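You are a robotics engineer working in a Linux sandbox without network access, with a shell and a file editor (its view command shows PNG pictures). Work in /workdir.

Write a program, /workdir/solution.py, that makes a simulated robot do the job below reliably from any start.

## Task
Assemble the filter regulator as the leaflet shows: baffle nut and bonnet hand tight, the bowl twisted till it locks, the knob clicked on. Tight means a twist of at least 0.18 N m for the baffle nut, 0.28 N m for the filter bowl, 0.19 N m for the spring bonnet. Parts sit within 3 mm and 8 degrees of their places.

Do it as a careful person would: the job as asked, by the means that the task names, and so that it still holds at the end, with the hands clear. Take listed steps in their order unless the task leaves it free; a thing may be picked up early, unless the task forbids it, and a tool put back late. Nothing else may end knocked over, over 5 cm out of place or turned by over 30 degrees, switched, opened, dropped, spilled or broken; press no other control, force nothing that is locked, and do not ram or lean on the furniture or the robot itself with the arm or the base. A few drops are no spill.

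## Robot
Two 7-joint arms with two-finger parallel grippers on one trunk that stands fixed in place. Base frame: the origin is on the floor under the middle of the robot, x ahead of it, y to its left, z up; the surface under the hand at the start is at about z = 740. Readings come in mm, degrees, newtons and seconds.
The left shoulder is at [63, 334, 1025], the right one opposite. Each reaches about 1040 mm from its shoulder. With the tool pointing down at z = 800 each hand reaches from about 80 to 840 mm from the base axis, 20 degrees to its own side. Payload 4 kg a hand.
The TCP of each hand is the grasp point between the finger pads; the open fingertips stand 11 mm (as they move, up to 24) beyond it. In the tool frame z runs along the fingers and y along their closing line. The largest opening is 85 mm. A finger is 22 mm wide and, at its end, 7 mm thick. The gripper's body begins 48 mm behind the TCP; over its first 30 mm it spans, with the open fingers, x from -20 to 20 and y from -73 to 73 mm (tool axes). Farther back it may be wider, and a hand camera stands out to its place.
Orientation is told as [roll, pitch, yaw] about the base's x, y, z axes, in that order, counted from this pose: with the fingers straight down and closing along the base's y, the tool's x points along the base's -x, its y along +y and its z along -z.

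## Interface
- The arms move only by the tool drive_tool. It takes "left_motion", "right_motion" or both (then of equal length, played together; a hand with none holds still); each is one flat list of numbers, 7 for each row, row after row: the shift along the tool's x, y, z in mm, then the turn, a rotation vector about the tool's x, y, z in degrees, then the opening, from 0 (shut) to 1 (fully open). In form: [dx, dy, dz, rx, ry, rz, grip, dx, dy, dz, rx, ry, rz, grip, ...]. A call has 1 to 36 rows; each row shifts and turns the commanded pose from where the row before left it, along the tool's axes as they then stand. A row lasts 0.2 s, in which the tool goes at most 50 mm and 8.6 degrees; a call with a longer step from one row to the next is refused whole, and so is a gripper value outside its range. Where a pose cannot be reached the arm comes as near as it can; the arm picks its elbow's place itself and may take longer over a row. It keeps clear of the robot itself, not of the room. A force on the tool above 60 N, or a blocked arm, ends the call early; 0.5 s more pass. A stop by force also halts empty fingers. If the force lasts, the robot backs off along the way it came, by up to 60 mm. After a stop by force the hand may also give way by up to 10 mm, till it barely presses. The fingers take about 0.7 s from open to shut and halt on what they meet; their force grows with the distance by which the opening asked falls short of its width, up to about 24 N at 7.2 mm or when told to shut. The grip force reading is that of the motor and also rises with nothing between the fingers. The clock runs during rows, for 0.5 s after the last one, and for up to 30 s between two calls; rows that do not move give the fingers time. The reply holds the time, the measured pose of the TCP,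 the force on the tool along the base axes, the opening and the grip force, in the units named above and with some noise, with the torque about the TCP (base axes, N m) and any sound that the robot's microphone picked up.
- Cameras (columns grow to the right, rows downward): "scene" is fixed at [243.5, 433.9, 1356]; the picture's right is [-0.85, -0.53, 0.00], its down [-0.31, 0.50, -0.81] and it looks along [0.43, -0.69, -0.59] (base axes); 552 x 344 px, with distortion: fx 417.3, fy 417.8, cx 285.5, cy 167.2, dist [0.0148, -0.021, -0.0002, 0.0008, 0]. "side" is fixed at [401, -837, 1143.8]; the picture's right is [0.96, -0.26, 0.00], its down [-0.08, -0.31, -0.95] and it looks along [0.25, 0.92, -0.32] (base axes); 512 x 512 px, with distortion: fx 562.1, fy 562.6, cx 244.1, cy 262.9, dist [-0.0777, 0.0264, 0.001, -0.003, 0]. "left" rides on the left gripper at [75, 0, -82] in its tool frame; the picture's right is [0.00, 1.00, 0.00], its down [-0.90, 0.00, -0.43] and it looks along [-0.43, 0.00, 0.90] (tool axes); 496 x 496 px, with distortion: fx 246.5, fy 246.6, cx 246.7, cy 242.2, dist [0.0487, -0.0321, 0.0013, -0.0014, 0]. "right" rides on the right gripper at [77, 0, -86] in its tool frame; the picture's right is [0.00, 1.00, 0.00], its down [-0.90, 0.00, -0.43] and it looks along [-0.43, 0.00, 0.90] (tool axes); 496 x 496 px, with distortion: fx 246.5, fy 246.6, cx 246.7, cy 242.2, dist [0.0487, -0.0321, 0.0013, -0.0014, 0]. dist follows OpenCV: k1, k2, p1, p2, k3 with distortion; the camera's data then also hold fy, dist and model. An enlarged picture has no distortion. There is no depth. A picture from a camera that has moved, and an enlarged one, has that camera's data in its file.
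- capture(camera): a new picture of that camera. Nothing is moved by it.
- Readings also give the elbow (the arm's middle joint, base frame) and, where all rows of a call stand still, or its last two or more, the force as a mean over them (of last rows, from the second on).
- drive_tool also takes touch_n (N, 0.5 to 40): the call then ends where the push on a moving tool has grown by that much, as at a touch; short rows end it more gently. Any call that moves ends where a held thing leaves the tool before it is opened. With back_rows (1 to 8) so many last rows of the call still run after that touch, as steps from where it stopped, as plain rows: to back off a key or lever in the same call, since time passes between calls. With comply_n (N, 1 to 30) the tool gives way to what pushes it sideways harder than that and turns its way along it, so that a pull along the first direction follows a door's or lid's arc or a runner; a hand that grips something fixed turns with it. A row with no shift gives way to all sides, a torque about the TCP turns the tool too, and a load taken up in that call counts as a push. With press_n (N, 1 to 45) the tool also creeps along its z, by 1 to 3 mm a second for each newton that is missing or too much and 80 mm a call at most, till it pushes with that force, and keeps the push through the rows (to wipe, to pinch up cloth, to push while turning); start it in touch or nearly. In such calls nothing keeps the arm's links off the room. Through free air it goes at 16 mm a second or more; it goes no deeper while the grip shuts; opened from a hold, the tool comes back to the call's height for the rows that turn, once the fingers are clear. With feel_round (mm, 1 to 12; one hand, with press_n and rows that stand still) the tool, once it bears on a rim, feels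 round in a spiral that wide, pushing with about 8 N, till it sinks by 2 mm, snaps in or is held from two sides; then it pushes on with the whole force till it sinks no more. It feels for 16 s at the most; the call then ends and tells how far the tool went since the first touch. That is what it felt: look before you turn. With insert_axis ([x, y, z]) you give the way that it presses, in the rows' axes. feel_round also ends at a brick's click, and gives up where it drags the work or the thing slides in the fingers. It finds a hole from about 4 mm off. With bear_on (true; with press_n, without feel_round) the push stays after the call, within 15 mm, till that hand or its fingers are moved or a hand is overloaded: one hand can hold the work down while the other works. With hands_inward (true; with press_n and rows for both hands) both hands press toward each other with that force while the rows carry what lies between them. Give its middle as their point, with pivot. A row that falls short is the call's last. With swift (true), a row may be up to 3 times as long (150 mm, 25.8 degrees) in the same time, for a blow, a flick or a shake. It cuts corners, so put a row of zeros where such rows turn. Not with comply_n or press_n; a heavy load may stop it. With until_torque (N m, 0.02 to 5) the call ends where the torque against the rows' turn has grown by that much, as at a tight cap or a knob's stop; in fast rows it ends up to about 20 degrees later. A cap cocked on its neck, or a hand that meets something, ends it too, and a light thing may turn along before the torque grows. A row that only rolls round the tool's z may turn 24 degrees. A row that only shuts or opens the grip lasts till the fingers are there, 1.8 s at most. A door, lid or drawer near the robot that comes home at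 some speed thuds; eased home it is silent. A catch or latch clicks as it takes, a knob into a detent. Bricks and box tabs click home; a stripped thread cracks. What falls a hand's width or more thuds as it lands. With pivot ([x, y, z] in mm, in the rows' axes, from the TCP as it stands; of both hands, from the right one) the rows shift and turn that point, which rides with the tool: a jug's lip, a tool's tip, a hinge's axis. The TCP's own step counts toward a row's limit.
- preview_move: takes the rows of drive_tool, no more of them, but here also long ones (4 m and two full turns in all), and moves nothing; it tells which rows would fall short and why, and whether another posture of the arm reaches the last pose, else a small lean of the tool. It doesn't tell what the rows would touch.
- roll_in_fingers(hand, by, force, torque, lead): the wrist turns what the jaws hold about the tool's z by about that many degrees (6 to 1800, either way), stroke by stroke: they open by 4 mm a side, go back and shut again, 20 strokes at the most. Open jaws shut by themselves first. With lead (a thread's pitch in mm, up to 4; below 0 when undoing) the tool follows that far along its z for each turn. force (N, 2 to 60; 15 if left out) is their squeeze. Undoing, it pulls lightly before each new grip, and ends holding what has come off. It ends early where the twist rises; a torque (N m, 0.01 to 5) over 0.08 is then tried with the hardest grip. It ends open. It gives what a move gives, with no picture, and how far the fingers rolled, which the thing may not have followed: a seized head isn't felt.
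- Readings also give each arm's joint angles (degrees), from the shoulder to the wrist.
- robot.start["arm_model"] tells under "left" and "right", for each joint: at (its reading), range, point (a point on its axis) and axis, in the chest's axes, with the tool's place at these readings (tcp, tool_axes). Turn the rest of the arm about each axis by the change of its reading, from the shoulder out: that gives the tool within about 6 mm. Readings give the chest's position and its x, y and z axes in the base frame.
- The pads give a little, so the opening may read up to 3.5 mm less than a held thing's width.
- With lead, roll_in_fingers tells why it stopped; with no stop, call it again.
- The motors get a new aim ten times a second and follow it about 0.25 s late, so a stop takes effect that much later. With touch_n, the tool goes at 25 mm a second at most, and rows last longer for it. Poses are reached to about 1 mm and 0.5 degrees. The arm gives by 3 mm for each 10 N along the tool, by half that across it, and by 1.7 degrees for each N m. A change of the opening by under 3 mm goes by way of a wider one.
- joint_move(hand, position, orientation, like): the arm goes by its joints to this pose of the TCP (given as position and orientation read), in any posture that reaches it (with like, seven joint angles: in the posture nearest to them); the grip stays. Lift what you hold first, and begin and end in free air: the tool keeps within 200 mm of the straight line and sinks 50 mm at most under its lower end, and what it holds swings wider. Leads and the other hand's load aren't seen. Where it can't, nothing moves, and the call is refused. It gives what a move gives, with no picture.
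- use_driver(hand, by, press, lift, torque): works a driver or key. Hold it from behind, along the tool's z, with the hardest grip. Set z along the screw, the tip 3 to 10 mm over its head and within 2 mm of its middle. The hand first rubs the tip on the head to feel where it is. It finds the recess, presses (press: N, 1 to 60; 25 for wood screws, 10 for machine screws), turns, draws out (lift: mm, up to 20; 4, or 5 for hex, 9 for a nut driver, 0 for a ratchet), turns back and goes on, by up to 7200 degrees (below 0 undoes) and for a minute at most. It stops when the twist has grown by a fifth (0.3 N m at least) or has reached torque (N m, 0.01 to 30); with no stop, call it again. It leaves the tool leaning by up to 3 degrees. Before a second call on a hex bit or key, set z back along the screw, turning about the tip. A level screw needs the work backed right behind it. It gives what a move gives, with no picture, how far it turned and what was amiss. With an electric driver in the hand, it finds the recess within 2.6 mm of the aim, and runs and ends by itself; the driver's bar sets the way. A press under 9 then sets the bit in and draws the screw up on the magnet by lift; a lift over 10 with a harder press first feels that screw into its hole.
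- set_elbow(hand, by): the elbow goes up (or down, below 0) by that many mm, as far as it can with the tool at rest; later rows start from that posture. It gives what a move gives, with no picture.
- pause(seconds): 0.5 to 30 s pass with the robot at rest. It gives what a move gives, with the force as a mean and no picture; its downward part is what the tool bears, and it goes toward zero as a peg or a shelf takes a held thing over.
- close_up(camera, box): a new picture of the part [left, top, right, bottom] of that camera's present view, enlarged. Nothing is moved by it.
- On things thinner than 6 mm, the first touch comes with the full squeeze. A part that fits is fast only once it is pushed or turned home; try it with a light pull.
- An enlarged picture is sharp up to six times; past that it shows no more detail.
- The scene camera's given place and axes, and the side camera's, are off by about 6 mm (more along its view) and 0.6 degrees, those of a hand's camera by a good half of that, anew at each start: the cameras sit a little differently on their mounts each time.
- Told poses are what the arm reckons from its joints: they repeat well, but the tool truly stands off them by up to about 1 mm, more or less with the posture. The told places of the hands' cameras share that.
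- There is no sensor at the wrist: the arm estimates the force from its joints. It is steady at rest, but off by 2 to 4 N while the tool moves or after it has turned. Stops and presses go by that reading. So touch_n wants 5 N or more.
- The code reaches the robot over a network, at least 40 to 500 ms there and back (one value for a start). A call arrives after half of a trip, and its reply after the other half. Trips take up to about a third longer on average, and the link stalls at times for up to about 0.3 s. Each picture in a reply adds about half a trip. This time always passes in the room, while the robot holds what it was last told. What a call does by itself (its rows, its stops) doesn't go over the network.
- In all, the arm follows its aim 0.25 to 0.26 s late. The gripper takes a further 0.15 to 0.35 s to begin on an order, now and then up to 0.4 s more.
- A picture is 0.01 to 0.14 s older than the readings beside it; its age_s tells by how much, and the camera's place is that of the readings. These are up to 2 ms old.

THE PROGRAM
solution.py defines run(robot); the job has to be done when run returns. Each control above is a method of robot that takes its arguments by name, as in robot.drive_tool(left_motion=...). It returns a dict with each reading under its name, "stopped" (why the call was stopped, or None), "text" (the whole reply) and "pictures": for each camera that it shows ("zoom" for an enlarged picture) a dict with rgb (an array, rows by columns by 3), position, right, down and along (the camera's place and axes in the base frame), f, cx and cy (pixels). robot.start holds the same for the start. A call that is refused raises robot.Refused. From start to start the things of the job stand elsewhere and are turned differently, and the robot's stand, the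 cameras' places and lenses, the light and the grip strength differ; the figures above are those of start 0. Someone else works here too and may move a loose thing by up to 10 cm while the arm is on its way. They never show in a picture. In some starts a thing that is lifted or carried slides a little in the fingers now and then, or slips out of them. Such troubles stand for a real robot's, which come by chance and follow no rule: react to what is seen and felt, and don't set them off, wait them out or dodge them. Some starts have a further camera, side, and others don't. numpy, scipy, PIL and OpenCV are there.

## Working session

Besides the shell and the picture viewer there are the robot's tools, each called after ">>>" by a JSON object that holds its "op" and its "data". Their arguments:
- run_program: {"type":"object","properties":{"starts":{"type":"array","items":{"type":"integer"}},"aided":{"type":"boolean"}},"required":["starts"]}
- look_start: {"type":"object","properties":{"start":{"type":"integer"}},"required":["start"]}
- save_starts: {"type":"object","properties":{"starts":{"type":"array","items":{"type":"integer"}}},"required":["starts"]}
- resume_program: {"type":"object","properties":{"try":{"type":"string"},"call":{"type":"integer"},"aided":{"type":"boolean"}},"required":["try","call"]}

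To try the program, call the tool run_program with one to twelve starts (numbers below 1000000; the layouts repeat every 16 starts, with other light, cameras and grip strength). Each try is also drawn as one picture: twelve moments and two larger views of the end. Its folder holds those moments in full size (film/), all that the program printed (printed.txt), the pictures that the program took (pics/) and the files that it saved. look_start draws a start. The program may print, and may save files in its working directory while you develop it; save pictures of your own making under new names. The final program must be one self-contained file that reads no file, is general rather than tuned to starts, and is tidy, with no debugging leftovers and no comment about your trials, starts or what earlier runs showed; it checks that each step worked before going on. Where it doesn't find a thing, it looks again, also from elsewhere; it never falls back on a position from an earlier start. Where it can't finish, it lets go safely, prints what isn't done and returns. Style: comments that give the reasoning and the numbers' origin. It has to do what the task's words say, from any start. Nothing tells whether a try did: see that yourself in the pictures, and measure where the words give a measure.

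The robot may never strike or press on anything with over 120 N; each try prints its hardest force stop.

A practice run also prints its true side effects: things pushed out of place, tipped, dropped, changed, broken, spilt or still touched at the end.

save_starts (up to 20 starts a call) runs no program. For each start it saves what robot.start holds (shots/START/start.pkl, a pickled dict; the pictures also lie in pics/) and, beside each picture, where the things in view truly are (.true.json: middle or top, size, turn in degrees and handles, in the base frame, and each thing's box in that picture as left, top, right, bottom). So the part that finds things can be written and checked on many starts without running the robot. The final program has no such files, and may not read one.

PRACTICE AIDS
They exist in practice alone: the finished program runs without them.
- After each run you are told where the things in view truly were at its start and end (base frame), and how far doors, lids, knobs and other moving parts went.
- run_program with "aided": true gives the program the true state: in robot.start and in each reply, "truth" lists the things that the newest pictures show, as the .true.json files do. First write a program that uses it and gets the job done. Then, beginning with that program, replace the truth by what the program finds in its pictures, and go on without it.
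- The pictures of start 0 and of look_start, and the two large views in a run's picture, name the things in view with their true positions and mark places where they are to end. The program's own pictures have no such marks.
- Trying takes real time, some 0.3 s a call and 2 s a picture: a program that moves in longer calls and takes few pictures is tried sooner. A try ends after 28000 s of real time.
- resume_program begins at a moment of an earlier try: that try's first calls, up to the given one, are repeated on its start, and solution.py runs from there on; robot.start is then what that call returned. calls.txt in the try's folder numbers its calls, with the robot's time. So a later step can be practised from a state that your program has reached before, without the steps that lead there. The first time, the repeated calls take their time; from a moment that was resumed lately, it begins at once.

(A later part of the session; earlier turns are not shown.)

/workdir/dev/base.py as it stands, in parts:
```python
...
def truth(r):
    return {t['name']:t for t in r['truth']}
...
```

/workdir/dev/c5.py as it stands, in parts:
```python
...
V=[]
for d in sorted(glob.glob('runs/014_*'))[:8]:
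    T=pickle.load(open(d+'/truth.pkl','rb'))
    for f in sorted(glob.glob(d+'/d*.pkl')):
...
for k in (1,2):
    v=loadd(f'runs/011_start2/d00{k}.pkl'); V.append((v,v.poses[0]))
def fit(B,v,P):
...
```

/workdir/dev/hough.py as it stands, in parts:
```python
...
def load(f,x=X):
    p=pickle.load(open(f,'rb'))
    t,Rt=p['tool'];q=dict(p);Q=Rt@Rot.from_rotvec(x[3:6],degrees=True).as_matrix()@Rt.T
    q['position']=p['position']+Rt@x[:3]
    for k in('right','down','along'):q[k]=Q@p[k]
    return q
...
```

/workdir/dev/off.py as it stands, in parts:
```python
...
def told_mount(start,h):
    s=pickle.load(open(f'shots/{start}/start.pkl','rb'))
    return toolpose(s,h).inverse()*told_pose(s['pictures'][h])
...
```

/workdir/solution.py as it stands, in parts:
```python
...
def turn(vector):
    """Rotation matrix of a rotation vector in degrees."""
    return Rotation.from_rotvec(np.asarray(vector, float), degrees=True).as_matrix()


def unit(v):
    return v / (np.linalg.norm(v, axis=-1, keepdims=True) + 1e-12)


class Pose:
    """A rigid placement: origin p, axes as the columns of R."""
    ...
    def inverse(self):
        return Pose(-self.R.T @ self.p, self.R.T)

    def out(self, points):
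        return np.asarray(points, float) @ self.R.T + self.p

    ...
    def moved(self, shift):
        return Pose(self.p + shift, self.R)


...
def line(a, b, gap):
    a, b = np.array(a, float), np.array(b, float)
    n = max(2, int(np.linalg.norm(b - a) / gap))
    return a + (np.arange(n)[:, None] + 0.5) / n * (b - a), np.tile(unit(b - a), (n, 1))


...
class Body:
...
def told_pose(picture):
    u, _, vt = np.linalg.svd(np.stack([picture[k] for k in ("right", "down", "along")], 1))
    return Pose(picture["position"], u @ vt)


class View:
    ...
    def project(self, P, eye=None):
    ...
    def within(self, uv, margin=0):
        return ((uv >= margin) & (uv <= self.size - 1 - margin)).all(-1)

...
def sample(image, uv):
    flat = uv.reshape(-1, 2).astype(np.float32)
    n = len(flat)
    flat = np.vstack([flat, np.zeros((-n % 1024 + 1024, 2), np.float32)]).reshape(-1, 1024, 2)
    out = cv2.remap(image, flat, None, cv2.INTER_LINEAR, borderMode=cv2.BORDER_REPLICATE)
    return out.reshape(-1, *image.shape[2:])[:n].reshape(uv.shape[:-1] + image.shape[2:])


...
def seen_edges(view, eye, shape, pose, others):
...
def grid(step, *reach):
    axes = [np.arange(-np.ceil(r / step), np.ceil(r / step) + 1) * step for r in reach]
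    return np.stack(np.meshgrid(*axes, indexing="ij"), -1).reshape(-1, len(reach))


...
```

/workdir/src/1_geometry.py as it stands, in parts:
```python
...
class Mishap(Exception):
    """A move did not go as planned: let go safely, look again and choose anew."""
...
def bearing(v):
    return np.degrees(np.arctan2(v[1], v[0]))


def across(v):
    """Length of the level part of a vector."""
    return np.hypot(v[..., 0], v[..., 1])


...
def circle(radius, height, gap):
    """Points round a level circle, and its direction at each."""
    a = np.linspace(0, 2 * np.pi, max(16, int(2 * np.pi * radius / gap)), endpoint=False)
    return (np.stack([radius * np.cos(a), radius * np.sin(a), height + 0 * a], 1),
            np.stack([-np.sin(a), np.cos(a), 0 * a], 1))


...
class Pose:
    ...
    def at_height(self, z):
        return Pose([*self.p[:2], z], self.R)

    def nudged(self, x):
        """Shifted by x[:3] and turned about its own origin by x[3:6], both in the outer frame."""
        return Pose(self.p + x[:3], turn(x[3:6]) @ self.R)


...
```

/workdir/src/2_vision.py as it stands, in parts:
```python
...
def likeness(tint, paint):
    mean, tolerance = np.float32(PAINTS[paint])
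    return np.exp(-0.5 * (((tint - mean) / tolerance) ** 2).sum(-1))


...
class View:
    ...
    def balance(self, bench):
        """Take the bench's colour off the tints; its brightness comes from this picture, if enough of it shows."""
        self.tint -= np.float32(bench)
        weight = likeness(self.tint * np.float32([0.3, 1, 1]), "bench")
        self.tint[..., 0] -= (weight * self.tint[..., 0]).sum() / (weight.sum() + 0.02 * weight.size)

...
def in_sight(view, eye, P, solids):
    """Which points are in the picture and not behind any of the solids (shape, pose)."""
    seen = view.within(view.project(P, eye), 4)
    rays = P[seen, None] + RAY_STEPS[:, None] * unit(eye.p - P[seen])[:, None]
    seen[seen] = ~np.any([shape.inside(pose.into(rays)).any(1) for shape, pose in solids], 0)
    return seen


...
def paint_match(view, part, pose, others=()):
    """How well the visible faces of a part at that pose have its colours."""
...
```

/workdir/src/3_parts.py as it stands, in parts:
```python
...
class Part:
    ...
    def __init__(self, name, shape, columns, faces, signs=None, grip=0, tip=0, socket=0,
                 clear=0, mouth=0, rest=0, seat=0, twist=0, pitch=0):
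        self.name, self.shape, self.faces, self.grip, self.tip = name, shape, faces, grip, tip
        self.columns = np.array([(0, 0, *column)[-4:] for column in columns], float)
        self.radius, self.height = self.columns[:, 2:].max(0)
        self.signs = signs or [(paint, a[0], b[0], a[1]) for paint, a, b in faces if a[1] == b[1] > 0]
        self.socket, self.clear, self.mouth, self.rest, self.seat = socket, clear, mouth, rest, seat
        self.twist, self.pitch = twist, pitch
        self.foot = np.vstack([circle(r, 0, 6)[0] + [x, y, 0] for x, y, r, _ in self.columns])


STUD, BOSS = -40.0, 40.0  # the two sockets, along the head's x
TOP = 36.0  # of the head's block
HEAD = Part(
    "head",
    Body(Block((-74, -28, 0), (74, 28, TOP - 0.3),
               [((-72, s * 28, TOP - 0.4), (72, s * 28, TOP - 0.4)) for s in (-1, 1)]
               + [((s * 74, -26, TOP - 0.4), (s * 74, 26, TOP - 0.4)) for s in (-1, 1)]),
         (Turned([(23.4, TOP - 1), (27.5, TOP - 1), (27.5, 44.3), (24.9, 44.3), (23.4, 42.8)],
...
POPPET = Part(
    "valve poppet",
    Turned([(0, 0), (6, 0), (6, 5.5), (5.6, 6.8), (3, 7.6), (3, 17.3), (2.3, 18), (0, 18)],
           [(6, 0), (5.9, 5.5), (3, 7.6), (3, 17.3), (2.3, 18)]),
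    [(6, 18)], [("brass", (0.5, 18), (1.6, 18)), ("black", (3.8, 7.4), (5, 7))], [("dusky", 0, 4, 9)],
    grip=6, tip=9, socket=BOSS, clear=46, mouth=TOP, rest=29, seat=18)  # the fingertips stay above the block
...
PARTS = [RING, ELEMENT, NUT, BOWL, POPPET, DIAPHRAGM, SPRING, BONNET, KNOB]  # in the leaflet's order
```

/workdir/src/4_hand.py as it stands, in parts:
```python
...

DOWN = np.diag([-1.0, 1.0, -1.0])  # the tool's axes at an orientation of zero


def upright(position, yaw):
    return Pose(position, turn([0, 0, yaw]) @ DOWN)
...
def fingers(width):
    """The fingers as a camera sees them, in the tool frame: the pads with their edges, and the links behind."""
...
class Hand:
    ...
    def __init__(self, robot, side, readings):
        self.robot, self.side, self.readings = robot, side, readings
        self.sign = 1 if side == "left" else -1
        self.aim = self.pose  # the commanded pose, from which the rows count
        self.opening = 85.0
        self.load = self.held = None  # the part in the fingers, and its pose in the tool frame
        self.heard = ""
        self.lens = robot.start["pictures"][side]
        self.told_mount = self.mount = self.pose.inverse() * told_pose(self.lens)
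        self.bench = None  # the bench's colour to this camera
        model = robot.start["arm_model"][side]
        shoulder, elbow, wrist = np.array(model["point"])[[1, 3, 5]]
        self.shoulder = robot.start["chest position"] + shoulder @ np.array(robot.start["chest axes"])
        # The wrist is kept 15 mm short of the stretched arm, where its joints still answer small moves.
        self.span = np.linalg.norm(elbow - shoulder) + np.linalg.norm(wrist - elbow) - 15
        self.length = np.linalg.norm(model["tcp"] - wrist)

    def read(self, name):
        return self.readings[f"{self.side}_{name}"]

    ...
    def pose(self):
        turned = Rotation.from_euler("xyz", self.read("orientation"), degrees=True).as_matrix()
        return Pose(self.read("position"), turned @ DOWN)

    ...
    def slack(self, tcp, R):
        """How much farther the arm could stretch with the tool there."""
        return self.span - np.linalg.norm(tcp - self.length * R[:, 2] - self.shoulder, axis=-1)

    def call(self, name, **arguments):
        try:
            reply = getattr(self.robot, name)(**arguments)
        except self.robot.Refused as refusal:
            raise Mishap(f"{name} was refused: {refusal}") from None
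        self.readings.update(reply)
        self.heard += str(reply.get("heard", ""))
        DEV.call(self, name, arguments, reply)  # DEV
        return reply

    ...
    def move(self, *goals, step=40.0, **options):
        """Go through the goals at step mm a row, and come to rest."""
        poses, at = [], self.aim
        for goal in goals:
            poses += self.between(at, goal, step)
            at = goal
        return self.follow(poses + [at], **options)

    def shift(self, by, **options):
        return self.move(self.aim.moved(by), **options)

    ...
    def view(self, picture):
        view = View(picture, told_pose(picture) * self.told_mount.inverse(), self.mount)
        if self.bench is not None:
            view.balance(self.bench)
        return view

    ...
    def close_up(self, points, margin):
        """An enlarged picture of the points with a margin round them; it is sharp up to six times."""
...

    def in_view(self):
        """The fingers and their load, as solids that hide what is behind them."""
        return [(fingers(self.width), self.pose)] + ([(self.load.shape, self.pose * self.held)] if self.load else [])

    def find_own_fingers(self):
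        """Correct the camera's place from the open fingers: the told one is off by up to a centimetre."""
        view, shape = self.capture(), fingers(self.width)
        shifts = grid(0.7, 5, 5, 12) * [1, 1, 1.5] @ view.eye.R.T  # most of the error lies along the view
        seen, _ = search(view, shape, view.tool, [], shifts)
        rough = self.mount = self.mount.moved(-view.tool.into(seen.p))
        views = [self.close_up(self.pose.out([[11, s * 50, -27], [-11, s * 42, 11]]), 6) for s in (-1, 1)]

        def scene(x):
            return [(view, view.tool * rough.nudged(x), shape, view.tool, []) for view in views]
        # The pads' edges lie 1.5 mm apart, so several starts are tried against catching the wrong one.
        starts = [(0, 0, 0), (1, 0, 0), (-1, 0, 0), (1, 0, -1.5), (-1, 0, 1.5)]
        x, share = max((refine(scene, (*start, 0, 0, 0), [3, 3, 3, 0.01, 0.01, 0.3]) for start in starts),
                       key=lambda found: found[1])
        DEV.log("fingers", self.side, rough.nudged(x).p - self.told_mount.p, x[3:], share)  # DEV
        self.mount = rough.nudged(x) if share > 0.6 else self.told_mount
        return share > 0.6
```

```bash
cd /workdir && for r in 008 011 012 013 ; do echo == $r; cut -c1-170 runs/${r}_start2/calls.log | grep -v "regulator head" | tail -n 26; done; grep -n "def hold" -A14 runs/013_start2/solution.py; grep -c . runs/013_start2/calls.log;  head -16 runs/013_start2/calls.log | cut -c1-300
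```

```text
== 008
36 50.6  left: 2 [648.0 140.9 765.6] yaw -160.1 F [-0.2 -4.8 -0.8] T 0.11 w 32.7 g 32 
37 51.6  left: 2 [648.7 140.5 775.3] yaw -160.1 F [1.3 -5.2 -0.9] T 0.19 w 32.7 g 31 
38 54.6  left: 12 [573.4 24.6 862.5] yaw -160.1 F [1.3 -5.3 0.0] T 0.16 w 32.7 g 32 
   # held [0.06, 0.0, 25.57] [-1.43, -0.07, 24.96] [-0.79, -0.45, 57.29] 0.74
   # head [606.31, 0.45, 740.19] -37.33 0.7
40 56.3  left: 3 [576.0 25.2 858.6] yaw -160.1 F [0.0 -4.8 0.2] T 0.12 w 32.7 g 31 
41 57.3  left: 2 [576.0 25.3 855.0] yaw -160.1 F [0.3 -3.6 0.9] T 0.17 w 32.7 g 32 
   # off [-0.15, -0.22, -2.84]
42 58.8  left: 6 touch_n: 6 [575.8 25.2 850.4] yaw -160.1 F [-0.7 -0.8 0.2] T 0.05 w 32.7 g 31 stopped: "stopped in row 4 (left hand): the force on the tool changed by as
   # part bottom at [-0.09, 0.11, 85.24]
43 60.8  left: 7 press_n: 6 [575.1 24.1 847.4] yaw 149.8 F [-2.6 -0.7 5.1] T 0.07 w 32.7 g 31 
44 62.8  left: 7 press_n: 6 [574.6 23.6 847.1] yaw 99.8 F [-5.1 -1.0 6.0] T -0.06 w 32.7 g 31 
45 64.8  left: 7 press_n: 6 [574.5 23.7 847.0] yaw 49.8 F [-5.7 1.0 6.6] T -0.25 w 32.7 g 31 
46 66.8  left: 7 press_n: 6 [574.3 24.3 846.8] yaw 0.2 F [-5.8 4.5 6.0] T -0.09 w 32.7 g 31 
48 99.2 roll_in_fingers hand: left by: 360 lead: 1.0 torque: 0.25 force: 20 [576.8 23.8 846.6] yaw 0.1 F [-1.5 3.6 -3.0] T -0.09 w 49.0 g 0 fingers rolled: 360.0 strokes:
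   # ['fingers rolled: 360.0', 'strokes: 3']
   # {'name': 'baffle nut', 'centre': [577.0, 24.0, 826.0], 'size': [35.0, 33.0, 10.0], 'yaw': 36.0, 'tilt': 0, 'foot_top_z': [821.0, 831.0]}
50 131.8 roll_in_fingers hand: left by: 360 lead: 1.0 torque: 0.25 force: 20 [575.7 24.1 846.0] yaw 0.0 F [0.7 2.4 -2.8] T -0.23 w 49.0 g 0 fingers rolled: 360.0 strokes:
   # ['fingers rolled: 360.0', 'strokes: 3']
   # {'name': 'baffle nut', 'centre': [576.0, 24.0, 825.0], 'size': [35.0, 33.0, 10.0], 'yaw': 36.0, 'tilt': 0, 'foot_top_z': [820.0, 830.0]}
52 165.1 roll_in_fingers hand: left by: 360 lead: 1.0 torque: 0.25 force: 20 [575.9 24.4 845.9] yaw 0.2 F [-0.1 3.3 -1.1] T -0.18 w 49.0 g 0 fingers rolled: 360.0 strokes
   # ['fingers rolled: 360.0', 'strokes: 3']
   # {'name': 'baffle nut', 'centre': [577.0, 24.0, 824.0], 'size': [35.0, 33.0, 10.0], 'yaw': 36.0, 'tilt': 0, 'foot_top_z': [819.0, 829.0]}
54 166.7  left: 2 [575.9 24.4 845.9] yaw 0.2 F [0.1 3.1 -1.3] T -0.17 w 57.4 g 0 
55 168.3  left: 5 [575.8 23.9 905.9] yaw 0.2 F [-1.6 3.2 -1.6] T -0.28 w 57.4 g 0 
   # {'name': 'baffle nut', 'centre': [577.0, 24.0, 824.0], 'size': [35.0, 33.0, 10.0], 'yaw': 36.0, 'tilt': 0, 'foot_top_z': [819.0, 829.0]} [608.0, 0.0, 783.0] -38.0
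== 011
15 296.0  left: 2 [616.9 222.0 856.4] yaw -109.9 F [-0.4 -0.2 -2.3] T -0.13 w 66.1 g 0 
   # filter bowl [616.63, 221.95, 740.02] 0.31
17 298.1  left: 6 [616.2 222.9 789.2] yaw -109.9 F [0.0 -1.0 -1.6] T 0.01 w 66.1 g 0 
18 300.2  left: 2 [616.3 222.8 789.7] yaw -109.9 F [0.5 -0.9 -1.1] T -0.03 w 45.6 g 31 
19 301.2  left: 2 [616.0 222.2 799.8] yaw -109.9 F [-0.2 -2.7 -2.3] T -0.11 w 45.6 g 31 
20 304.6  left: 14 [577.3 23.5 886.5] yaw -109.9 F [1.0 0.5 -1.4] T -0.22 w 45.6 g 31 
   # held [-0.69, 0.0, 49.68] [-0.87, -0.11, 47.91] [0.17, 0.29, 57.3] 0.5
   # head [581.51, -16.5, 740.01] -83.5 0.38
22 306.2  left: 3 [578.4 23.8 880.7] yaw -109.9 F [0.6 -0.4 -1.8] T -0.18 w 45.6 g 31 
23 307.2  left: 2 [576.7 24.3 878.1] yaw -109.9 F [0.4 -0.3 -0.7] T -0.14 w 45.6 g 31 
   # off [0.84, -0.34, -3.19]
24 311.1  left: 16 touch_n: 6 [577.1 23.8 826.8] yaw -109.9 F [-1.3 -0.5 0.1] T 0.06 w 45.6 g 31 stopped: "stopped in row 16 (left hand): the force on the tool changed by
   # part bottom at [-0.44, -0.16, 38.89]
27 313.2  left: 6 press_n: 6 [577.1 23.8 826.8] yaw -109.9 F [-2.2 0.3 4.7] T 0.03 w 45.6 g 32 
29 315.0  left: 5 press_n: 6 until_torque: 0.5 [577.3 23.7 826.7] yaw -124.7 F [-3.3 -0.3 3.4] T 0.09 w 45.6 g 31 
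31 316.7  left: 5 press_n: 6 until_torque: 0.5 [577.4 23.5 826.5] yaw -139.8 F [-2.4 -1.0 5.1] T 0.12 w 45.6 g 31 
33 318.5  left: 5 press_n: 6 until_torque: 0.5 [577.5 23.4 826.3] yaw -154.7 F [-0.3 -1.8 5.1] T 0.11 w 45.6 g 31 
35 320.3  left: 5 press_n: 6 until_torque: 0.5 [577.6 23.5 826.1] yaw -169.7 F [0.0 -1.0 4.5] T 0.09 w 45.6 g 31 
37 322.4  left: 5 press_n: 6 until_torque: 0.5 [577.6 23.3 826.0] yaw 175.4 F [-1.0 -2.1 5.8] T 0.28 w 45.6 g 31 
39 324.2  left: 5 press_n: 6 until_torque: 0.5 [577.5 23.2 825.8] yaw 160.7 F [-1.6 -2.1 4.9] T 0.4 w 45.6 g 31 
41 326.4  left: 5 press_n: 6 until_torque: 0.5 [579.4 22.2 825.7] yaw 146.1 F [0.1 -3.2 5.7] T 0.61 w 45.6 g 32 
43 328.2  left: 5 press_n: 6 until_torque: 0.5 [577.3 24.9 825.1] yaw 131.4 F [-2.9 2.4 5.2] T 0.64 w 45.2 g 31 
45 330.0  left: 5 press_n: 6 until_torque: 0.5 [577.9 24.9 825.0] yaw 116.4 F [-1.1 1.3 5.2] T 0.64 w 45.6 g 31 
47 331.7  left: 5 press_n: 6 until_torque: 0.5 [578.7 23.4 825.2] yaw 100.9 F [0.0 0.7 5.4] T 0.52 w 45.6 g 31 
49 333.5  left: 5 press_n: 6 until_torque: 0.5 [578.6 22.1 824.6] yaw 86.1 F [0.0 -2.5 5.8] T 0.49 w 45.2 g 31 
51 335.3  left: 5 press_n: 6 until_torque: 0.5 [579.9 26.9 824.9] yaw 71.3 F [-0.3 5.9 5.4] T 0.58 w 45.6 g 31 
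== 012
61 415.6  left: 20 [569.5 89.2 809.1] yaw 96.9 F [-1.1 -2.2 -1.6] T 0.16 w 80.2 g 0 
62 418.8  left: 7 touch_n: 10 [573.8 46.6 767.1] yaw 96.8 F [0.2 1.2 0.6] T 0.04 w 80.2 g 0 
63 420.9  left: 2 [573.9 47.1 767.0] yaw 96.9 F [-0.8 1.5 1.2] T 0.11 w 55.9 g 31 
65 423.9  right: 11 [629.8 -195.7 826.0] yaw 0.1 F [0.6 0.5 0.3] T 0.06 w 49.0 g 0 
   # spring bonnet [627.98, -195.0, 740.02] 0.65
67 425.6  right: 4 [628.4 -195.5 786.6] yaw 0.1 F [1.1 0.6 -0.9] T 0.06 w 49.0 g 0 
68 427.2  right: 2 [628.5 -195.6 787.0] yaw 0.1 F [0.7 0.4 -0.3] T 0.09 w 28.9 g 32 
69 428.2  right: 2 [627.9 -195.4 796.8] yaw 0.1 F [-0.6 0.4 -2.1] T 0.03 w 28.9 g 31 
70 431.2  right: 12 [584.2 -56.3 867.2] yaw 0.1 F [1.6 -0.3 -0.9] T 0.1 w 28.9 g 32 
   # held [0.52, 0.0, 46.98] [-0.19, 0.17, 47.6] [0.32, -0.33, 57.3] 0.59
   # head [579.61, -15.67, 739.83] -82.91 0.65
72 432.6  right: 2 [583.6 -55.3 864.3] yaw 0.1 F [1.4 -0.3 -0.3] T 0.2 w 28.9 g 31 
73 433.6  right: 2 [584.9 -54.9 861.8] yaw 0.1 F [0.4 0.0 -0.5] T 0.17 w 28.9 g 32 
   # off [-0.71, -0.64, -3.38]
74 436.6  right: 12 touch_n: 6 [584.9 -55.5 828.4] yaw 0.1 F [0.1 0.1 0.0] T -0.19 w 28.9 g 31 stopped: "stopped in row 11 (right hand): the force on the tool changed by 
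   # part bottom at [0.71, 0.04, 40.98]
77 438.7  right: 6 press_n: 6 [584.9 -55.4 828.4] yaw 0.1 F [-0.9 -1.1 5.6] T -0.12 w 28.9 g 31 
79 440.9  right: 7 press_n: 6 until_torque: 0.5 [585.1 -54.8 828.0] yaw -29.9 F [-2.1 -2.0 4.9] T -0.1 w 28.9 g 32 
81 443.0  right: 7 press_n: 6 until_torque: 0.5 [585.3 -54.6 827.9] yaw -59.6 F [-1.0 0.1 4.8] T -0.09 w 28.9 g 32 
83 445.2  right: 7 press_n: 6 until_torque: 0.5 [585.6 -54.6 827.7] yaw -89.9 F [-1.0 -1.8 5.7] T 0.01 w 28.9 g 31 
85 447.4  right: 7 press_n: 6 until_torque: 0.5 [585.8 -54.7 827.6] yaw -119.9 F [-0.7 -1.4 5.3] T -0.08 w 28.9 g 31 
87 449.5  right: 7 press_n: 6 until_torque: 0.5 [586.0 -55.0 827.4] yaw -150.1 F [-1.1 -0.3 6.4] T -0.11 w 28.9 g 32 
89 451.7  right: 7 press_n: 6 until_torque: 0.5 [586.0 -55.6 827.3] yaw 179.9 F [0.0 -1.1 4.9] T 0.03 w 28.9 g 31 
91 453.9  right: 7 press_n: 6 until_torque: 0.5 [585.8 -55.7 827.1] yaw 150.0 F [-0.3 -2.2 6.0] T -0.12 w 28.9 g 32 
93 456.0  right: 7 press_n: 6 until_torque: 0.5 [585.6 -55.8 826.9] yaw 120.2 F [-1.1 -3.9 6.1] T -0.19 w 28.9 g 31 
95 458.2  right: 7 press_n: 6 until_torque: 0.5 [585.5 -55.8 826.8] yaw 90.2 F [-0.6 -2.7 6.1] T -0.05 w 28.9 g 31 
== 013
18 525.8  right: 5 [584.9 -55.0 822.4] yaw 45.4 F [0.9 0.6 0.1] T 0.06 w 28.9 g 32 
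20 527.4  right: 2 [584.9 -55.0 822.3] yaw 44.9 F [-0.1 0.1 0.2] T -0.09 w 44.8 g 0 
21 528.5 pause seconds: 0.5 [584.9 -55.0 822.4] yaw 44.9 F [-0.1 0.3 0.4] T -0.1 w 44.8 g 0 
22 529.7  right: 3 [584.6 -55.1 902.9] yaw 44.9 F [-1.2 0.0 1.0] T -0.2 w 44.8 g 0 
23 532.5  right: 11 [478.7 -329.7 950.2] yaw -0.2 F [0.5 0.5 -0.1] T -0.02 w 84.7 g 0 
24 533.9  left: 2 [574.0 47.5 766.8] yaw 96.6 F [-1.1 0.1 0.4] T 0.0 w 80.9 g 0 
25 535.5  left: 5 [568.2 97.2 815.9] yaw 96.7 F [-0.3 -0.2 0.4] T -0.19 w 80.9 g 0 
26 536.9  left: 4 [567.9 96.5 916.2] yaw 96.6 F [0.6 1.1 0.1] T -0.17 w 80.9 g 0 
27 541.0  left: 17 [480.1 329.9 950.2] yaw 0.3 F [0.1 2.0 0.8] T -0.17 w 85.1 g 0 
   # cal [1.59, -1.91, -1.97, -0.0, 0.01, 0.02] 0.97
31 545.1  left: 14 [757.0 62.5 789.7] yaw -21.0 F [-1.3 2.6 2.2] T -0.18 w 52.4 g 0 
33 546.8  left: 4 [755.7 63.6 767.3] yaw -21.0 F [0.9 4.1 2.4] T -0.22 w 52.4 g 0 
34 548.4  left: 2 [755.7 63.5 767.5] yaw -21.0 F [0.7 4.3 2.4] T -0.2 w 32.3 g 31 
35 550.2  left: 5 [756.1 63.4 897.3] yaw -21.0 F [1.0 2.7 2.3] T -0.14 w 32.3 g 31 
36 552.4  left: 8 [583.6 -55.3 859.6] yaw -20.9 F [0.4 3.6 1.9] T -0.17 w 32.3 g 31 
   # [587.78, -55.59, 775.97] [585.64, -55.21, 832.8] 0.47
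38 553.8  left: 2 [586.0 -56.2 856.0] yaw -20.9 F [0.3 2.7 0.7] T -0.25 w 32.3 g 31 
39 555.1  left: 6 touch_n: 6 [585.5 -55.7 851.9] yaw -20.9 F [1.0 2.2 0.9] T -0.09 w 32.3 g 31 stopped: "stopped in row 4 (left hand): the force on the tool changed by as
41 556.9  left: 5 [585.9 -55.4 851.0] yaw -20.9 F [-0.7 1.7 2.0] T -0.1 w 32.3 g 32 
43 558.6  left: 5 [585.7 -55.8 849.1] yaw -20.9 F [0.0 1.7 1.9] T 0.01 w 32.3 g 31 
45 560.4  left: 5 [585.9 -55.7 848.2] yaw -20.9 F [1.3 0.8 1.7] T 0.06 w 32.3 g 31 
47 562.2  left: 5 [585.6 -55.5 846.3] yaw -20.9 F [1.0 1.3 3.9] T 0.06 w 32.3 g 31 
49 564.0  left: 5 [585.8 -55.5 845.3] yaw -20.9 F [-1.5 1.7 4.1] T 0.04 w 32.3 g 32 
51 565.7  left: 5 [585.9 -55.3 844.8] yaw -20.9 F [-1.9 0.8 6.1] T -0.01 w 32.3 g 31 
53 567.6  left: 5 [585.9 -55.4 844.7] yaw -20.9 F [-1.5 0.8 6.7] T -0.06 w 32.3 g 32 
55 569.4  left: 5 [585.5 -55.4 843.9] yaw -20.9 F [-4.5 2.6 8.3] T -0.03 w 32.3 g 31 heard: snap
511:def hold(hand, head, end, lean, yaw_off=0):
512-    out = head.R[:, 0] * end
513-    yaw = np.degrees(np.arctan2(out[1], out[0])) + yaw_off
514-    R = turn(np.cross(Z, out) * lean) @ upright([0, 0, 0], yaw).R
515-    goal = Pose(head.out([end * 64, 0, 26]), R)
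516-    hand.opening = 80
517-    pre = goal.moved(-R[:, 2] * 60)
518-    hand.move(Pose([*pre.p[:2], 930], R), pre)
519-    hand.move(goal, step=12, touch_n=10); hand.set_opening(0)
520-
521-def unhold(hand):
522-    hand.set_opening(80); hand.shift(-hand.aim.R[:, 2] * 70, step=20); hand.shift([0, 0, 100])
523-def park(hand):
524-    hand.opening = 85; hand.move(Pose([*hand.aim.p[:2], 950], hand.aim.R), upright([480, hand.sign * 330, 950], 0))
525-
64
1 461.7  right: 2 [585.6 -55.6 826.7] yaw 90.2 F [-1.0 -1.2 1.9] T 0.03 w 44.8 g 0 
2 465.2  right: 10 [584.7 -55.1 824.8] yaw -69.6 F [-0.6 0.2 -0.3] T -0.09 w 44.8 g 0 
3 511.5 roll_in_fingers hand: right by: 720 lead: 2.0 torque: 0.3 force: 20 [585.1 -55.0 822.3] yaw 81.0 F [0.0 -0.9 1.1] T -0.17 w 42.9 g 0 stopped: the twist at the wrist rose to the torque asked for fingers rolled: 592.0 strokes: 5
   # n force: [-0.01, -1.06, 1.2]
right_torque: [0.33, -0.02, -0.17]
right_width: 42.9
right_grip_force: 0.0
right_joint angles: [34.5, 50.6, 13.8, 71.0, -12.2, 60.0, -118.4]
right_elbow: [331.9, -149.9, 1291.1]
chest position: [0.2, -0.1, 1024.8]
chest axes: [[1.0, 0.0, 0.0], [0.0, 1.0, 0.0], [0.0, 0.0, 1.0]]
fingers rolled: 592.0
strokes: 5
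stopped: the twist at the wrist rose to the torque asked for
   # ('spring bonnet', [586.0, -56.0, 802.0], 132.0, 0, [776.0, 827.0]) ('regulator head', [582.0, -16.0, 783.0], -83.0, 0, [740.0, 827.0])
5 512.8 pause seconds: 0.5 [585.0 -55.0 822.2] yaw 81.0 F [0.3 -0.8 0.6] T -0.19 w 42.9 g 0 
```

```bash
cd /workdir && python3 - <<'E'
import re
p='src/4_hand.py'; s=open(p).read()
s=s.replace('''        self.sign = 1 if side == "left" else -1
        self.aim = self.pose''','''        self.sign = 1 if side == "left" else -1
        self.offset = np.zeros(3)  # added to this arm's readings, it puts the bench top at BENCH
        self.aim = self.pose''')
s=s.replace('''return Pose(self.read("position"), turned @ DOWN)''','''return Pose(self.read("position") + self.offset, turned @ DOWN)''')
s=s.replace('''view = View(picture, told_pose(picture) * self.told_mount.inverse(), self.mount)''','''view = View(picture, (told_pose(picture) * self.told_mount.inverse()).moved(self.offset), self.mount)''')
s=s.replace('''        self.bench = None  # the bench's colour to this camera
''','''        self.bench = None  # the bench's colour to this camera
        self.calibrated = self.levelled = False
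''')
s=s.replace('''    def call(self, name, **arguments):''','''    def within_reach(self, pose):
        """The pose, drawn toward the shoulder as far as the arm needs."""
        while self.slack(pose.p, pose.R) < 0:
            pose = pose.moved(5 * unit((self.shoulder - pose.p) * [1, 1, 0]))
        return pose

    def call(self, name, **arguments):''')
s=s.replace('''        self.mount = rough.nudged(x) if share > 0.6 else self.told_mount
        return share > 0.6
''','''        self.calibrated = share > 0.6
        self.mount = rough.nudged(x) if self.calibrated else self.told_mount
''')
s=s.replace('''    def shift(self, by, **options):''','''    def fly(self, goal):
        """Go to the goal with empty fingers: straight up, over everything, and straight down."""
        tops = [pose.at_height(max(pose.p[2], BENCH + TRAVEL)) for pose in (self.aim, goal)]
        self.move(*map(self.within_reach, tops), goal)

    def shift(self, by, **options):''')
s=s.replace('''DOWN = np.diag([-1.0, 1.0, -1.0])  # the tool's axes at an orientation of zero
''','''DOWN = np.diag([-1.0, 1.0, -1.0])  # the tool's axes at an orientation of zero
BENCH = 740.0  # height of the bench top, as the task gives it; each arm measures its own offset from it
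TRAVEL = 160.0  # of the TCP above the bench: shut fingertips then pass 18 mm over the fitted bowl
''')
open(p,'w').write(s)

p='src/3_parts.py'; s=open(p).read()
s=s.replace('''        self.foot = np.vstack([circle(r, 0, 6)[0] + [x, y, 0] for x, y, r, _ in self.columns])
''','''        self.foot = np.vstack([circle(r, 0, 6)[0] + [x, y, 0] for x, y, r, _ in self.columns])
        self.skin = np.vstack([self.foot] + [circle(r, z, 6)[0] + [x, y, 0] for x, y, r, z in self.columns])
''')
open(p,'w').write(s)
E
cat > src/5_bench.py <<'E'
# ---------------------------------------------------------------- finding things on the bench

CELL = 1.5  # a survey picture shows about that much in a pixel
MAP = np.stack(np.meshgrid(np.arange(380, 880, CELL), np.arange(-480, 480, CELL), BENCH, indexing="ij"), -1)[:, :, 0]
FOUND = 0.2  # of the quality of a fit: the thing itself gives 0.3 to 0.9, anything else next to nothing


def cell_of(P):
    cells = np.round((np.asarray(P)[..., :2] - MAP[0, 0, :2]) / CELL).astype(int)
    return tuple(np.moveaxis(np.clip(cells, 0, np.array(MAP.shape[:2]) - 1), -1, 0))


def from_above(view, paint, height):
    """A map of how much a level plane at that height above the bench looks like the paint."""
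    uv = view.project(MAP + height * Z)
    return sample(likeness(view.tint, paint), uv) * view.within(uv)


def averaged(image, stencil, reach):
    """The map's mean under a stencil, which tells of points within reach whether they belong to it."""
    points = grid(CELL, reach, reach)
    kernel = stencil(points).astype(np.float32).reshape(round(len(points) ** 0.5), -1)
    return np.maximum(cv2.filter2D(image, -1, kernel / kernel.sum()), 0)


def ringed(image, inner, outer):
    return averaged(image, lambda P: abs(across(P) - (inner + outer) / 2) <= (outer - inner + CELL) / 2, outer + CELL)


def peaks(score, count=4):
    cells = np.argwhere((score == maximum_filter(score, 15)) & (score > 0.02))
    return sorted(map(tuple, cells), key=lambda cell: -score[cell])[:count]


def hunches(view, part):
    """Where the part may stand, as (score, pose): its colours in their pattern, with bench top around them."""
    bare = from_above(view, "bench", 0)
    if part is not HEAD:
        signs = [ringed(from_above(view, paint, z), inner, outer) for paint, inner, outer, z in part.signs]
        score = np.prod(signs, 0) ** (1 / len(signs)) * ringed(bare, part.radius + 5, part.radius + 14)
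        return [(score[cell], Pose(MAP[cell])) for cell in peaks(score, 8)]
    grey, scores, yaws = from_above(view, "grey", TOP), [], np.arange(0, 180, 10)
    for yaw in yaws:
        def beyond_block(P):
            return (np.abs(P @ turn(yaw * Z)[:2, :2]) - [74, 28]).max(1)
        scores.append(averaged(grey, lambda P: beyond_block(P) < 0, 80)
                      * averaged(bare, lambda P: abs(beyond_block(P) - 20) < 12, 125))
    score, best = np.max(scores, 0), np.argmax(scores, 0)
    return [(score[cell], Pose(MAP[cell], turn(yaws[best[cell]] * Z))) for cell in peaks(score)]


def clearance(points, columns):
    """How far the points stay from each of the columns (x, y, radius, top), beside or above it."""
    points = points[:, None]
    return np.maximum(across(points[..., :2] - columns[:, :2]) - columns[:, 2], points[..., 2] - columns[:, 3]).min(0)


def columns_of(things):
    return np.vstack([np.zeros((0, 4))] + [
        np.c_[pose.out(part.columns[:, :3] * [1, 1, 0])[:, :2], part.columns[:, 2], pose.p[2] + part.columns[:, 3]]
        for part, pose in things.items()])


class Bench:
    """What is known of the things of the job: where they stand, and which are on the head."""

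    def __init__(self):
        self.places = {}  # of the head and the loose parts
        self.fitted = {}  # the parts on the head, with the height of their feet
        self.room = None  # a map of the distance to the nearest edge, painted line or thing of another job

    def on_head(self, part, height):
        return Pose(self.places[HEAD].out([part.socket, 0, height]))

    def things(self, *but):
        """Every known thing with its pose; leaving out the head leaves out what is on it."""
        things = {part: pose for part, pose in self.places.items() if part not in but}
        if HEAD in things:
            things.update({part: self.on_head(part, z) for part, z in self.fitted.items() if part not in but})
        return things

    def measure(self, hand, part, guess, view=None, others=(), **freedom):
        """Fit a thing to a close-up. Returns its pose and a quality, from its outline and its colours."""
        view = view or hand.close_up(guess.out(part.skin), 12)
        others = [*others, *hand.in_view(part)] + [
            (other.shape, pose) for other, pose in self.things(part).items() if across(pose.p - guess.p) < 160]
        shape = part.shape
        if part is HEAD:  # what is on it hides its own edges, and stands in for them
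            shape = Body(shape, *[(other.shape, (other.socket, 0, z)) for other, z in self.fitted.items()])
        pose, quality = fit(view, shape, guess, others, **freedom)
        if part.faces:
            quality *= paint_match(view, part, pose, others) ** 0.5
        DEV.fit(part, view, shape, pose, others, quality, guess)  # DEV
        return pose, quality

    def confirm(self, hand, part, view=None, others=(), reach=(6, 6, 0)):
        """Measure a thing where it was last seen. It is forgotten if it is no longer there."""
        yaws = (-3, 0, 3) if part is HEAD and view is None else (0,)
        pose, quality = self.measure(hand, part, self.places[part], view, others, reach=reach, yaws=yaws)
        if quality < FOUND:
            del self.places[part]
            raise Mishap(f"the {part.name} is not where it was")
        self.places[part] = pose
        return pose

    def seek(self, views, part):
        """Look closely at the likeliest places for a thing, in the views of both hands."""
        known = self.things(part)
        solids, columns = [(other.shape, pose) for other, pose in known.items()], columns_of(known)
        leads = [(score, hand, pose) for hand, view in views.items() for score, pose in hunches(view, part)
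                 if (clearance(pose.p[None], columns) > 0).all()
                 and in_sight(view, view.eye, pose.out([0.8 * part.height * Z]), solids)[0]]
        best = FOUND
        for _, hand, guess in sorted(leads, key=lambda lead: -lead[0])[:5]:
            if part is HEAD:  # the map tells its line only to some degrees, and not which end is which
                view = hand.close_up(guess.out(part.skin), 25)
                fits = [self.measure(hand, part, guess.nudged([0, 0, 0, 0, 0, flip]), view,
                                     reach=(14, 14, 0), yaws=range(-10, 11, 2)) for flip in (0, 180)]
            else:
                fits = [self.measure(hand, part, guess, reach=(8, 8, 0))]
            pose, quality = max(fits, key=lambda found: found[1])
            if quality > best:
                best, self.places[part] = quality, pose
            if best > 2 * FOUND:
                break

    def survey(self, views, parts):
        """Check the known places and seek the rest; large things first, as they rule out places for the small."""
        parts = sorted(parts, key=lambda part: (part is not HEAD, part is POPPET))
        for part in parts:
            if part in self.places:
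                try:
                    self.confirm(min(views, key=lambda hand: across(hand.pose.p - self.places[part].p)), part)
                except Mishap:
                    pass
        for part in parts:
            if part not in self.places:
                self.seek(views, part)
        if HEAD in self.places:
            self.map_room(views.values())

    def map_room(self, views):
        """The work space is the bare bench top round the head, with what the job's own things hide of it."""
        usable = np.zeros(MAP.shape[:2], np.uint8)
        for view in views:
            usable |= ringed(from_above(view, "bench", 0), 0, 2) > 0.25
        view = None
        for x, y, radius, top in columns_of(self.things()):
            foot = np.array([x, y, BENCH])
            eye = min((view.eye.p for view in views), key=lambda eye: across(eye - foot))
            shade = eye + (foot - eye) * (eye[2] - BENCH) / (eye[2] - top)
            ends = [tuple(int(v) for v in cell_of(point))[::-1] for point in (foot, shade)]
            cv2.line(usable, *ends, 1, int(2 * (1.2 * radius + 8) / CELL))
        _, areas = cv2.connectedComponents(usable, connectivity=4)
        own = np.pad(areas == areas[cell_of(self.places[HEAD].p)], 1).astype(np.uint8)
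        self.room = cv2.distanceTransform(own, cv2.DIST_L2, 5)[1:-1, 1:-1] * CELL


E
sed -i '/^        view = None$/d' src/5_bench.py
python3 - <<'E'
p='/workdir/src/4_hand.py'; s=open(p).read()
s=s.replace('''    def in_view(self):
        """The fingers and their load, as solids that hide what is behind them."""
        return [(fingers(self.width), self.pose)] + ([(self.load.shape, self.pose * self.held)] if self.load else [])
''','''    def in_view(self, but):
        """The fingers and their load, as solids that hide what is behind them."""
        loads = [] if self.load in (None, but) else [(self.load.shape, self.pose * self.held)]
        return [(fingers(self.width), self.pose)] + loads
''')
open(p,'w').write(s)
E
cat > dev/devtools.py <<'E'


import pickle, re, time, os
class Dev:
    n = 0; k = 0; on = True; truth = {}
    def call(s, hand, name, arguments, reply):
        s.n += 1
        if 'truth' in reply:
            for t in reply['truth']: s.truth[t['name']] = t
        if name in ('capture', 'close_up') or not s.on: return
        extra = {k: v for k, v in reply.items() if not k.startswith(('left_', 'right_', 'chest', 'left j', 'right j')) and k not in ('text', 'truth', 'pictures', 'time_s') and v is not None and not k.startswith('stopped in')}
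        extra = {k[:24]: (re.sub(r'stopped in (row \d+).*as much as was asked.*', r'TOUCH \1', v, flags=re.S)[:200] if isinstance(v, str) else v) for k, v in extra.items()}
        a = {k.replace('_motion', ''): (len(v) // 7 if k.endswith('motion') else v) for k, v in arguments.items()}
        r = hand.read
        with open('calls.log', 'a') as f:
            print(re.sub(r"[,'{}]", '', ' '.join(map(str, (s.n, reply.get('time_s'), name.replace('drive_tool', ''), a, r('position'), 'yaw', r('orientation')[2], 'F', r('wrist_force'), 'T', r('torque')[2], 'w', r('width'), extra)))), file=f)
    def log(s, *a):
        a = [np.round(x, 2).tolist() if isinstance(x, (np.ndarray, float, np.floating)) else x for x in a]
        if not s.on: return print('   #', *a)
        with open('calls.log', 'a') as f: print('   #', *a, file=f)
    def fit(s, part, view, shape, pose, others, quality, guess):
        s.k += 1
        s.log(f'fit {s.k}', part.name, np.round(pose.p - [0, 0, BENCH], 1), 'd', np.round(pose.p - guess.p, 1), *(['yaw', round(bearing(pose.R[:, 0]), 1)] if part is HEAD else []), *(['tilt', np.round(pose.R[:2, 2] * 57.3, 1)] if pose.R[2, 2] < .99995 else []), 'q', float(quality))
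        if not s.on: return
        im = (255 * (view.rgb / 255.) ** .7).astype('u1')
        for q in seen_edges(view, view.eye, shape, pose, others)[1]:
            cv2.circle(im, tuple(int(v) for v in np.round(q * 8)), 5, (255, 0, 0), -1, cv2.LINE_AA, 3)
        cv2.imwrite(f'f{s.k:03d}.jpg', im[..., ::-1])
        s.keep(f'f{s.k:03d}', view, part=part.name, pose=(pose.p, pose.R), guess=(guess.p, guess.R))
    def keep(s, name, v, **extra):
        pickle.dump(dict(rgb=v.rgb.astype('u1'), f=v.f[0], fy=v.f[1], cx=v.centre[0], cy=v.centre[1], **({} if v.dist is None else {'dist': v.dist}), tool=(v.tool.p, v.tool.R), eye=(v.eye.p, v.eye.R), **extra), open(name + '.pkl', 'wb'))
DEV = Dev()
E
cat > build.sh <<'E'
#!/bin/bash
# ./build.sh [extra.py]  -> dev build ;  ./build.sh final -> the tidy program
cd /workdir
if [ "$1" = final ]; then cat src/*.py | grep -v '# DEV$' > solution.py
else cat src/*.py dev/devtools.py "$@" > solution.py; fi
E
cat > dev/lib.py <<'E'
import glob,pickle,sys,time
exec(''.join(open(f).read() for f in sorted(glob.glob('/workdir/src/*.py'))+['/workdir/dev/devtools.py']))
DEV.on=False
np.set_printoptions(precision=2,suppress=True,linewidth=170)
from PIL import Image
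def loadd(f):
    p=pickle.load(open(f,'rb')); tool=Pose(*p['tool']); v=View(p,tool,tool.inverse()*Pose(*p['eye'])); v.extra=p; return v
def overlay(view,shape,pose,others=(),k=1.):
    im=cv2.resize((255*(view.rgb/255.)**.7).astype('u1'),None,fx=k,fy=k,interpolation=cv2.INTER_CUBIC)
    for q in seen_edges(view,view.eye,shape,pose,others)[1]: cv2.circle(im,tuple(np.round(((q+.5)*k-.5)*8).astype(int)),6,(255,0,0),-1,cv2.LINE_AA,3)
    return im
def save(ims,cols,f='/workdir/pics/m1.png'):
    H=max(i.shape[0] for i in ims);W=max(i.shape[1] for i in ims);rows=(len(ims)+cols-1)//cols
    M=np.zeros((rows*H,cols*W,3),'u1')
    for k,i in enumerate(ims):M[k//cols*H:k//cols*H+i.shape[0],k%cols*W:k%cols*W+i.shape[1]]=i if i.ndim==3 else i[...,None]
    Image.fromarray(M).save(f)
NAMES={p.name:p for p in PARTS}; NAMES['regulator head']=HEAD; NAMES['head']=HEAD
def true_pose(t): return Pose([*t['centre'][:2],740],turn([0,0,t['yaw']]) if 'head' in t['name'] else None)
def bench_of(v):
    P=grid(10,130,200,0)+[650,0,BENCH]; return np.median(sample(v.tint,v.project(P)),0)
E
cat > dev/s1.py <<'E'
exec(open('/workdir/dev/lib.py').read())
ims=[]
for d in sorted(glob.glob('runs/014_*')):
    T=pickle.load(open(d+'/truth.pkl','rb')); V=[loadd(d+f'/d00{k}.pkl') for k in (1,2)]
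    for v in V: v.balance(bench_of(v))
    t0=time.time(); out=[]
    for n,t in T.items():
        if n not in NAMES: continue
        part=NAMES[n]; leads=sorted([h for v in V for h in hunches(v,part)],key=lambda h:-h[0])
        ok=[across(p.p-true_pose(t).p)<14 for s,p in leads]
        r=ok.index(True) if any(ok) else None
        wrong=[s for (s,p),o in zip(leads,ok) if not o]
        out.append(f"{n.split()[-1][:5]}:{r} {leads[r][0] if r is not None else 0:.2f}/{wrong[0] if wrong else 0:.2f} e{across(leads[r][1].p-true_pose(t).p) if r is not None else -1:.0f}"+(f" y{(bearing(leads[r][1].R[:,0])-t['yaw']+90)%180-90:.0f}" if part is HEAD and r is not None else ''))
    print(d[-7:],round(time.time()-t0,1),' | '.join(out))
    b=Bench(); b.places={NAMES[n]:true_pose(t) for n,t in T.items() if n in NAMES}; b.map_room(V)
    ims.append(np.clip((b.room>0)*80+b.room*2,0,255).astype('u1'))
save(ims,3)
E
python3 dev/s1.py
```

```text
_start0 1.9 head:0 0.51/0.26 e1 y-2 | ring:0 0.81/0.13 e1 | eleme:0 0.39/0.29 e1 | poppe:0 0.43/0.38 e2 | diaph:0 0.59/0.13 e0 | sprin:0 0.51/0.03 e1 | nut:0 0.90/0.43 e1 | bowl:0 0.50/0.34 e1 | bonne:0 0.54/0.23 e4 | knob:0 0.81/0.07 e3
_start1 1.8 head:0 0.49/0.24 e2 y1 | ring:0 0.81/0.10 e2 | eleme:0 0.35/0.11 e3 | poppe:0 0.47/0.36 e2 | diaph:0 0.49/0.07 e3 | sprin:0 0.52/0.44 e5 | nut:0 0.74/0.47 e3 | bowl:0 0.51/0.29 e1 | bonne:0 0.73/0.28 e2 | knob:0 0.76/0.00 e2
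start10 1.8 head:1 0.33/0.34 e6 y-1 | ring:0 0.62/0.13 e2 | eleme:0 0.51/0.31 e2 | poppe:0 0.45/0.33 e3 | diaph:0 0.61/0.14 e1 | sprin:0 0.54/0.00 e4 | nut:0 0.75/0.49 e1 | bowl:0 0.42/0.34 e3 | bonne:0 0.77/0.19 e0 | knob:0 0.57/0.05 e2
start12 1.8 head:0 0.57/0.33 e2 y-5 | ring:0 0.82/0.11 e2 | eleme:0 0.42/0.32 e4 | poppe:0 0.44/0.35 e4 | diaph:0 0.50/0.13 e1 | sprin:0 0.54/0.02 e3 | nut:0 0.56/0.48 e2 | bowl:0 0.36/0.33 e2 | bonne:0 0.74/0.33 e1 | knob:0 0.53/0.03 e4
_start3 1.8 head:0 0.48/0.33 e3 y4 | ring:0 0.84/0.09 e3 | eleme:0 0.48/0.12 e4 | poppe:0 0.48/0.33 e3 | diaph:0 0.55/0.12 e3 | sprin:None 0.00/0.50 e-1 | nut:0 0.78/0.48 e1 | bowl:0 0.45/0.35 e3 | bonne:0 0.81/0.36 e1 | knob:0 0.78/0.04 e2
_start5 1.8 head:0 0.49/0.26 e2 y-3 | ring:0 0.92/0.16 e2 | eleme:0 0.42/0.19 e2 | poppe:0 0.39/0.29 e3 | diaph:0 0.56/0.14 e1 | sprin:0 0.45/0.04 e2 | nut:0 0.84/0.48 e2 | bowl:0 0.54/0.31 e2 | bonne:0 0.78/0.31 e2 | knob:0 0.49/0.04 e5
_start7 1.8 head:0 0.46/0.38 e3 y7 | ring:0 0.86/0.15 e1 | eleme:0 0.45/0.35 e4 | poppe:0 0.40/0.32 e4 | diaph:0 0.58/0.15 e2 | sprin:None 0.00/0.41 e-1 | nut:0 0.87/0.43 e3 | bowl:0 0.41/0.31 e2 | bonne:0 0.38/0.27 e9 | knob:0 0.72/0.00 e1
_start8 1.8 head:0 0.44/0.30 e2 y2 | ring:0 0.81/0.13 e2 | eleme:0 0.46/0.14 e4 | poppe:0 0.45/0.35 e3 | diaph:0 0.58/0.12 e2 | sprin:0 0.31/0.03 e1 | nut:0 0.54/0.49 e3 | bowl:0 0.38/0.34 e2 | bonne:0 0.77/0.37 e2 | knob:0 0.70/0.04 e2
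```

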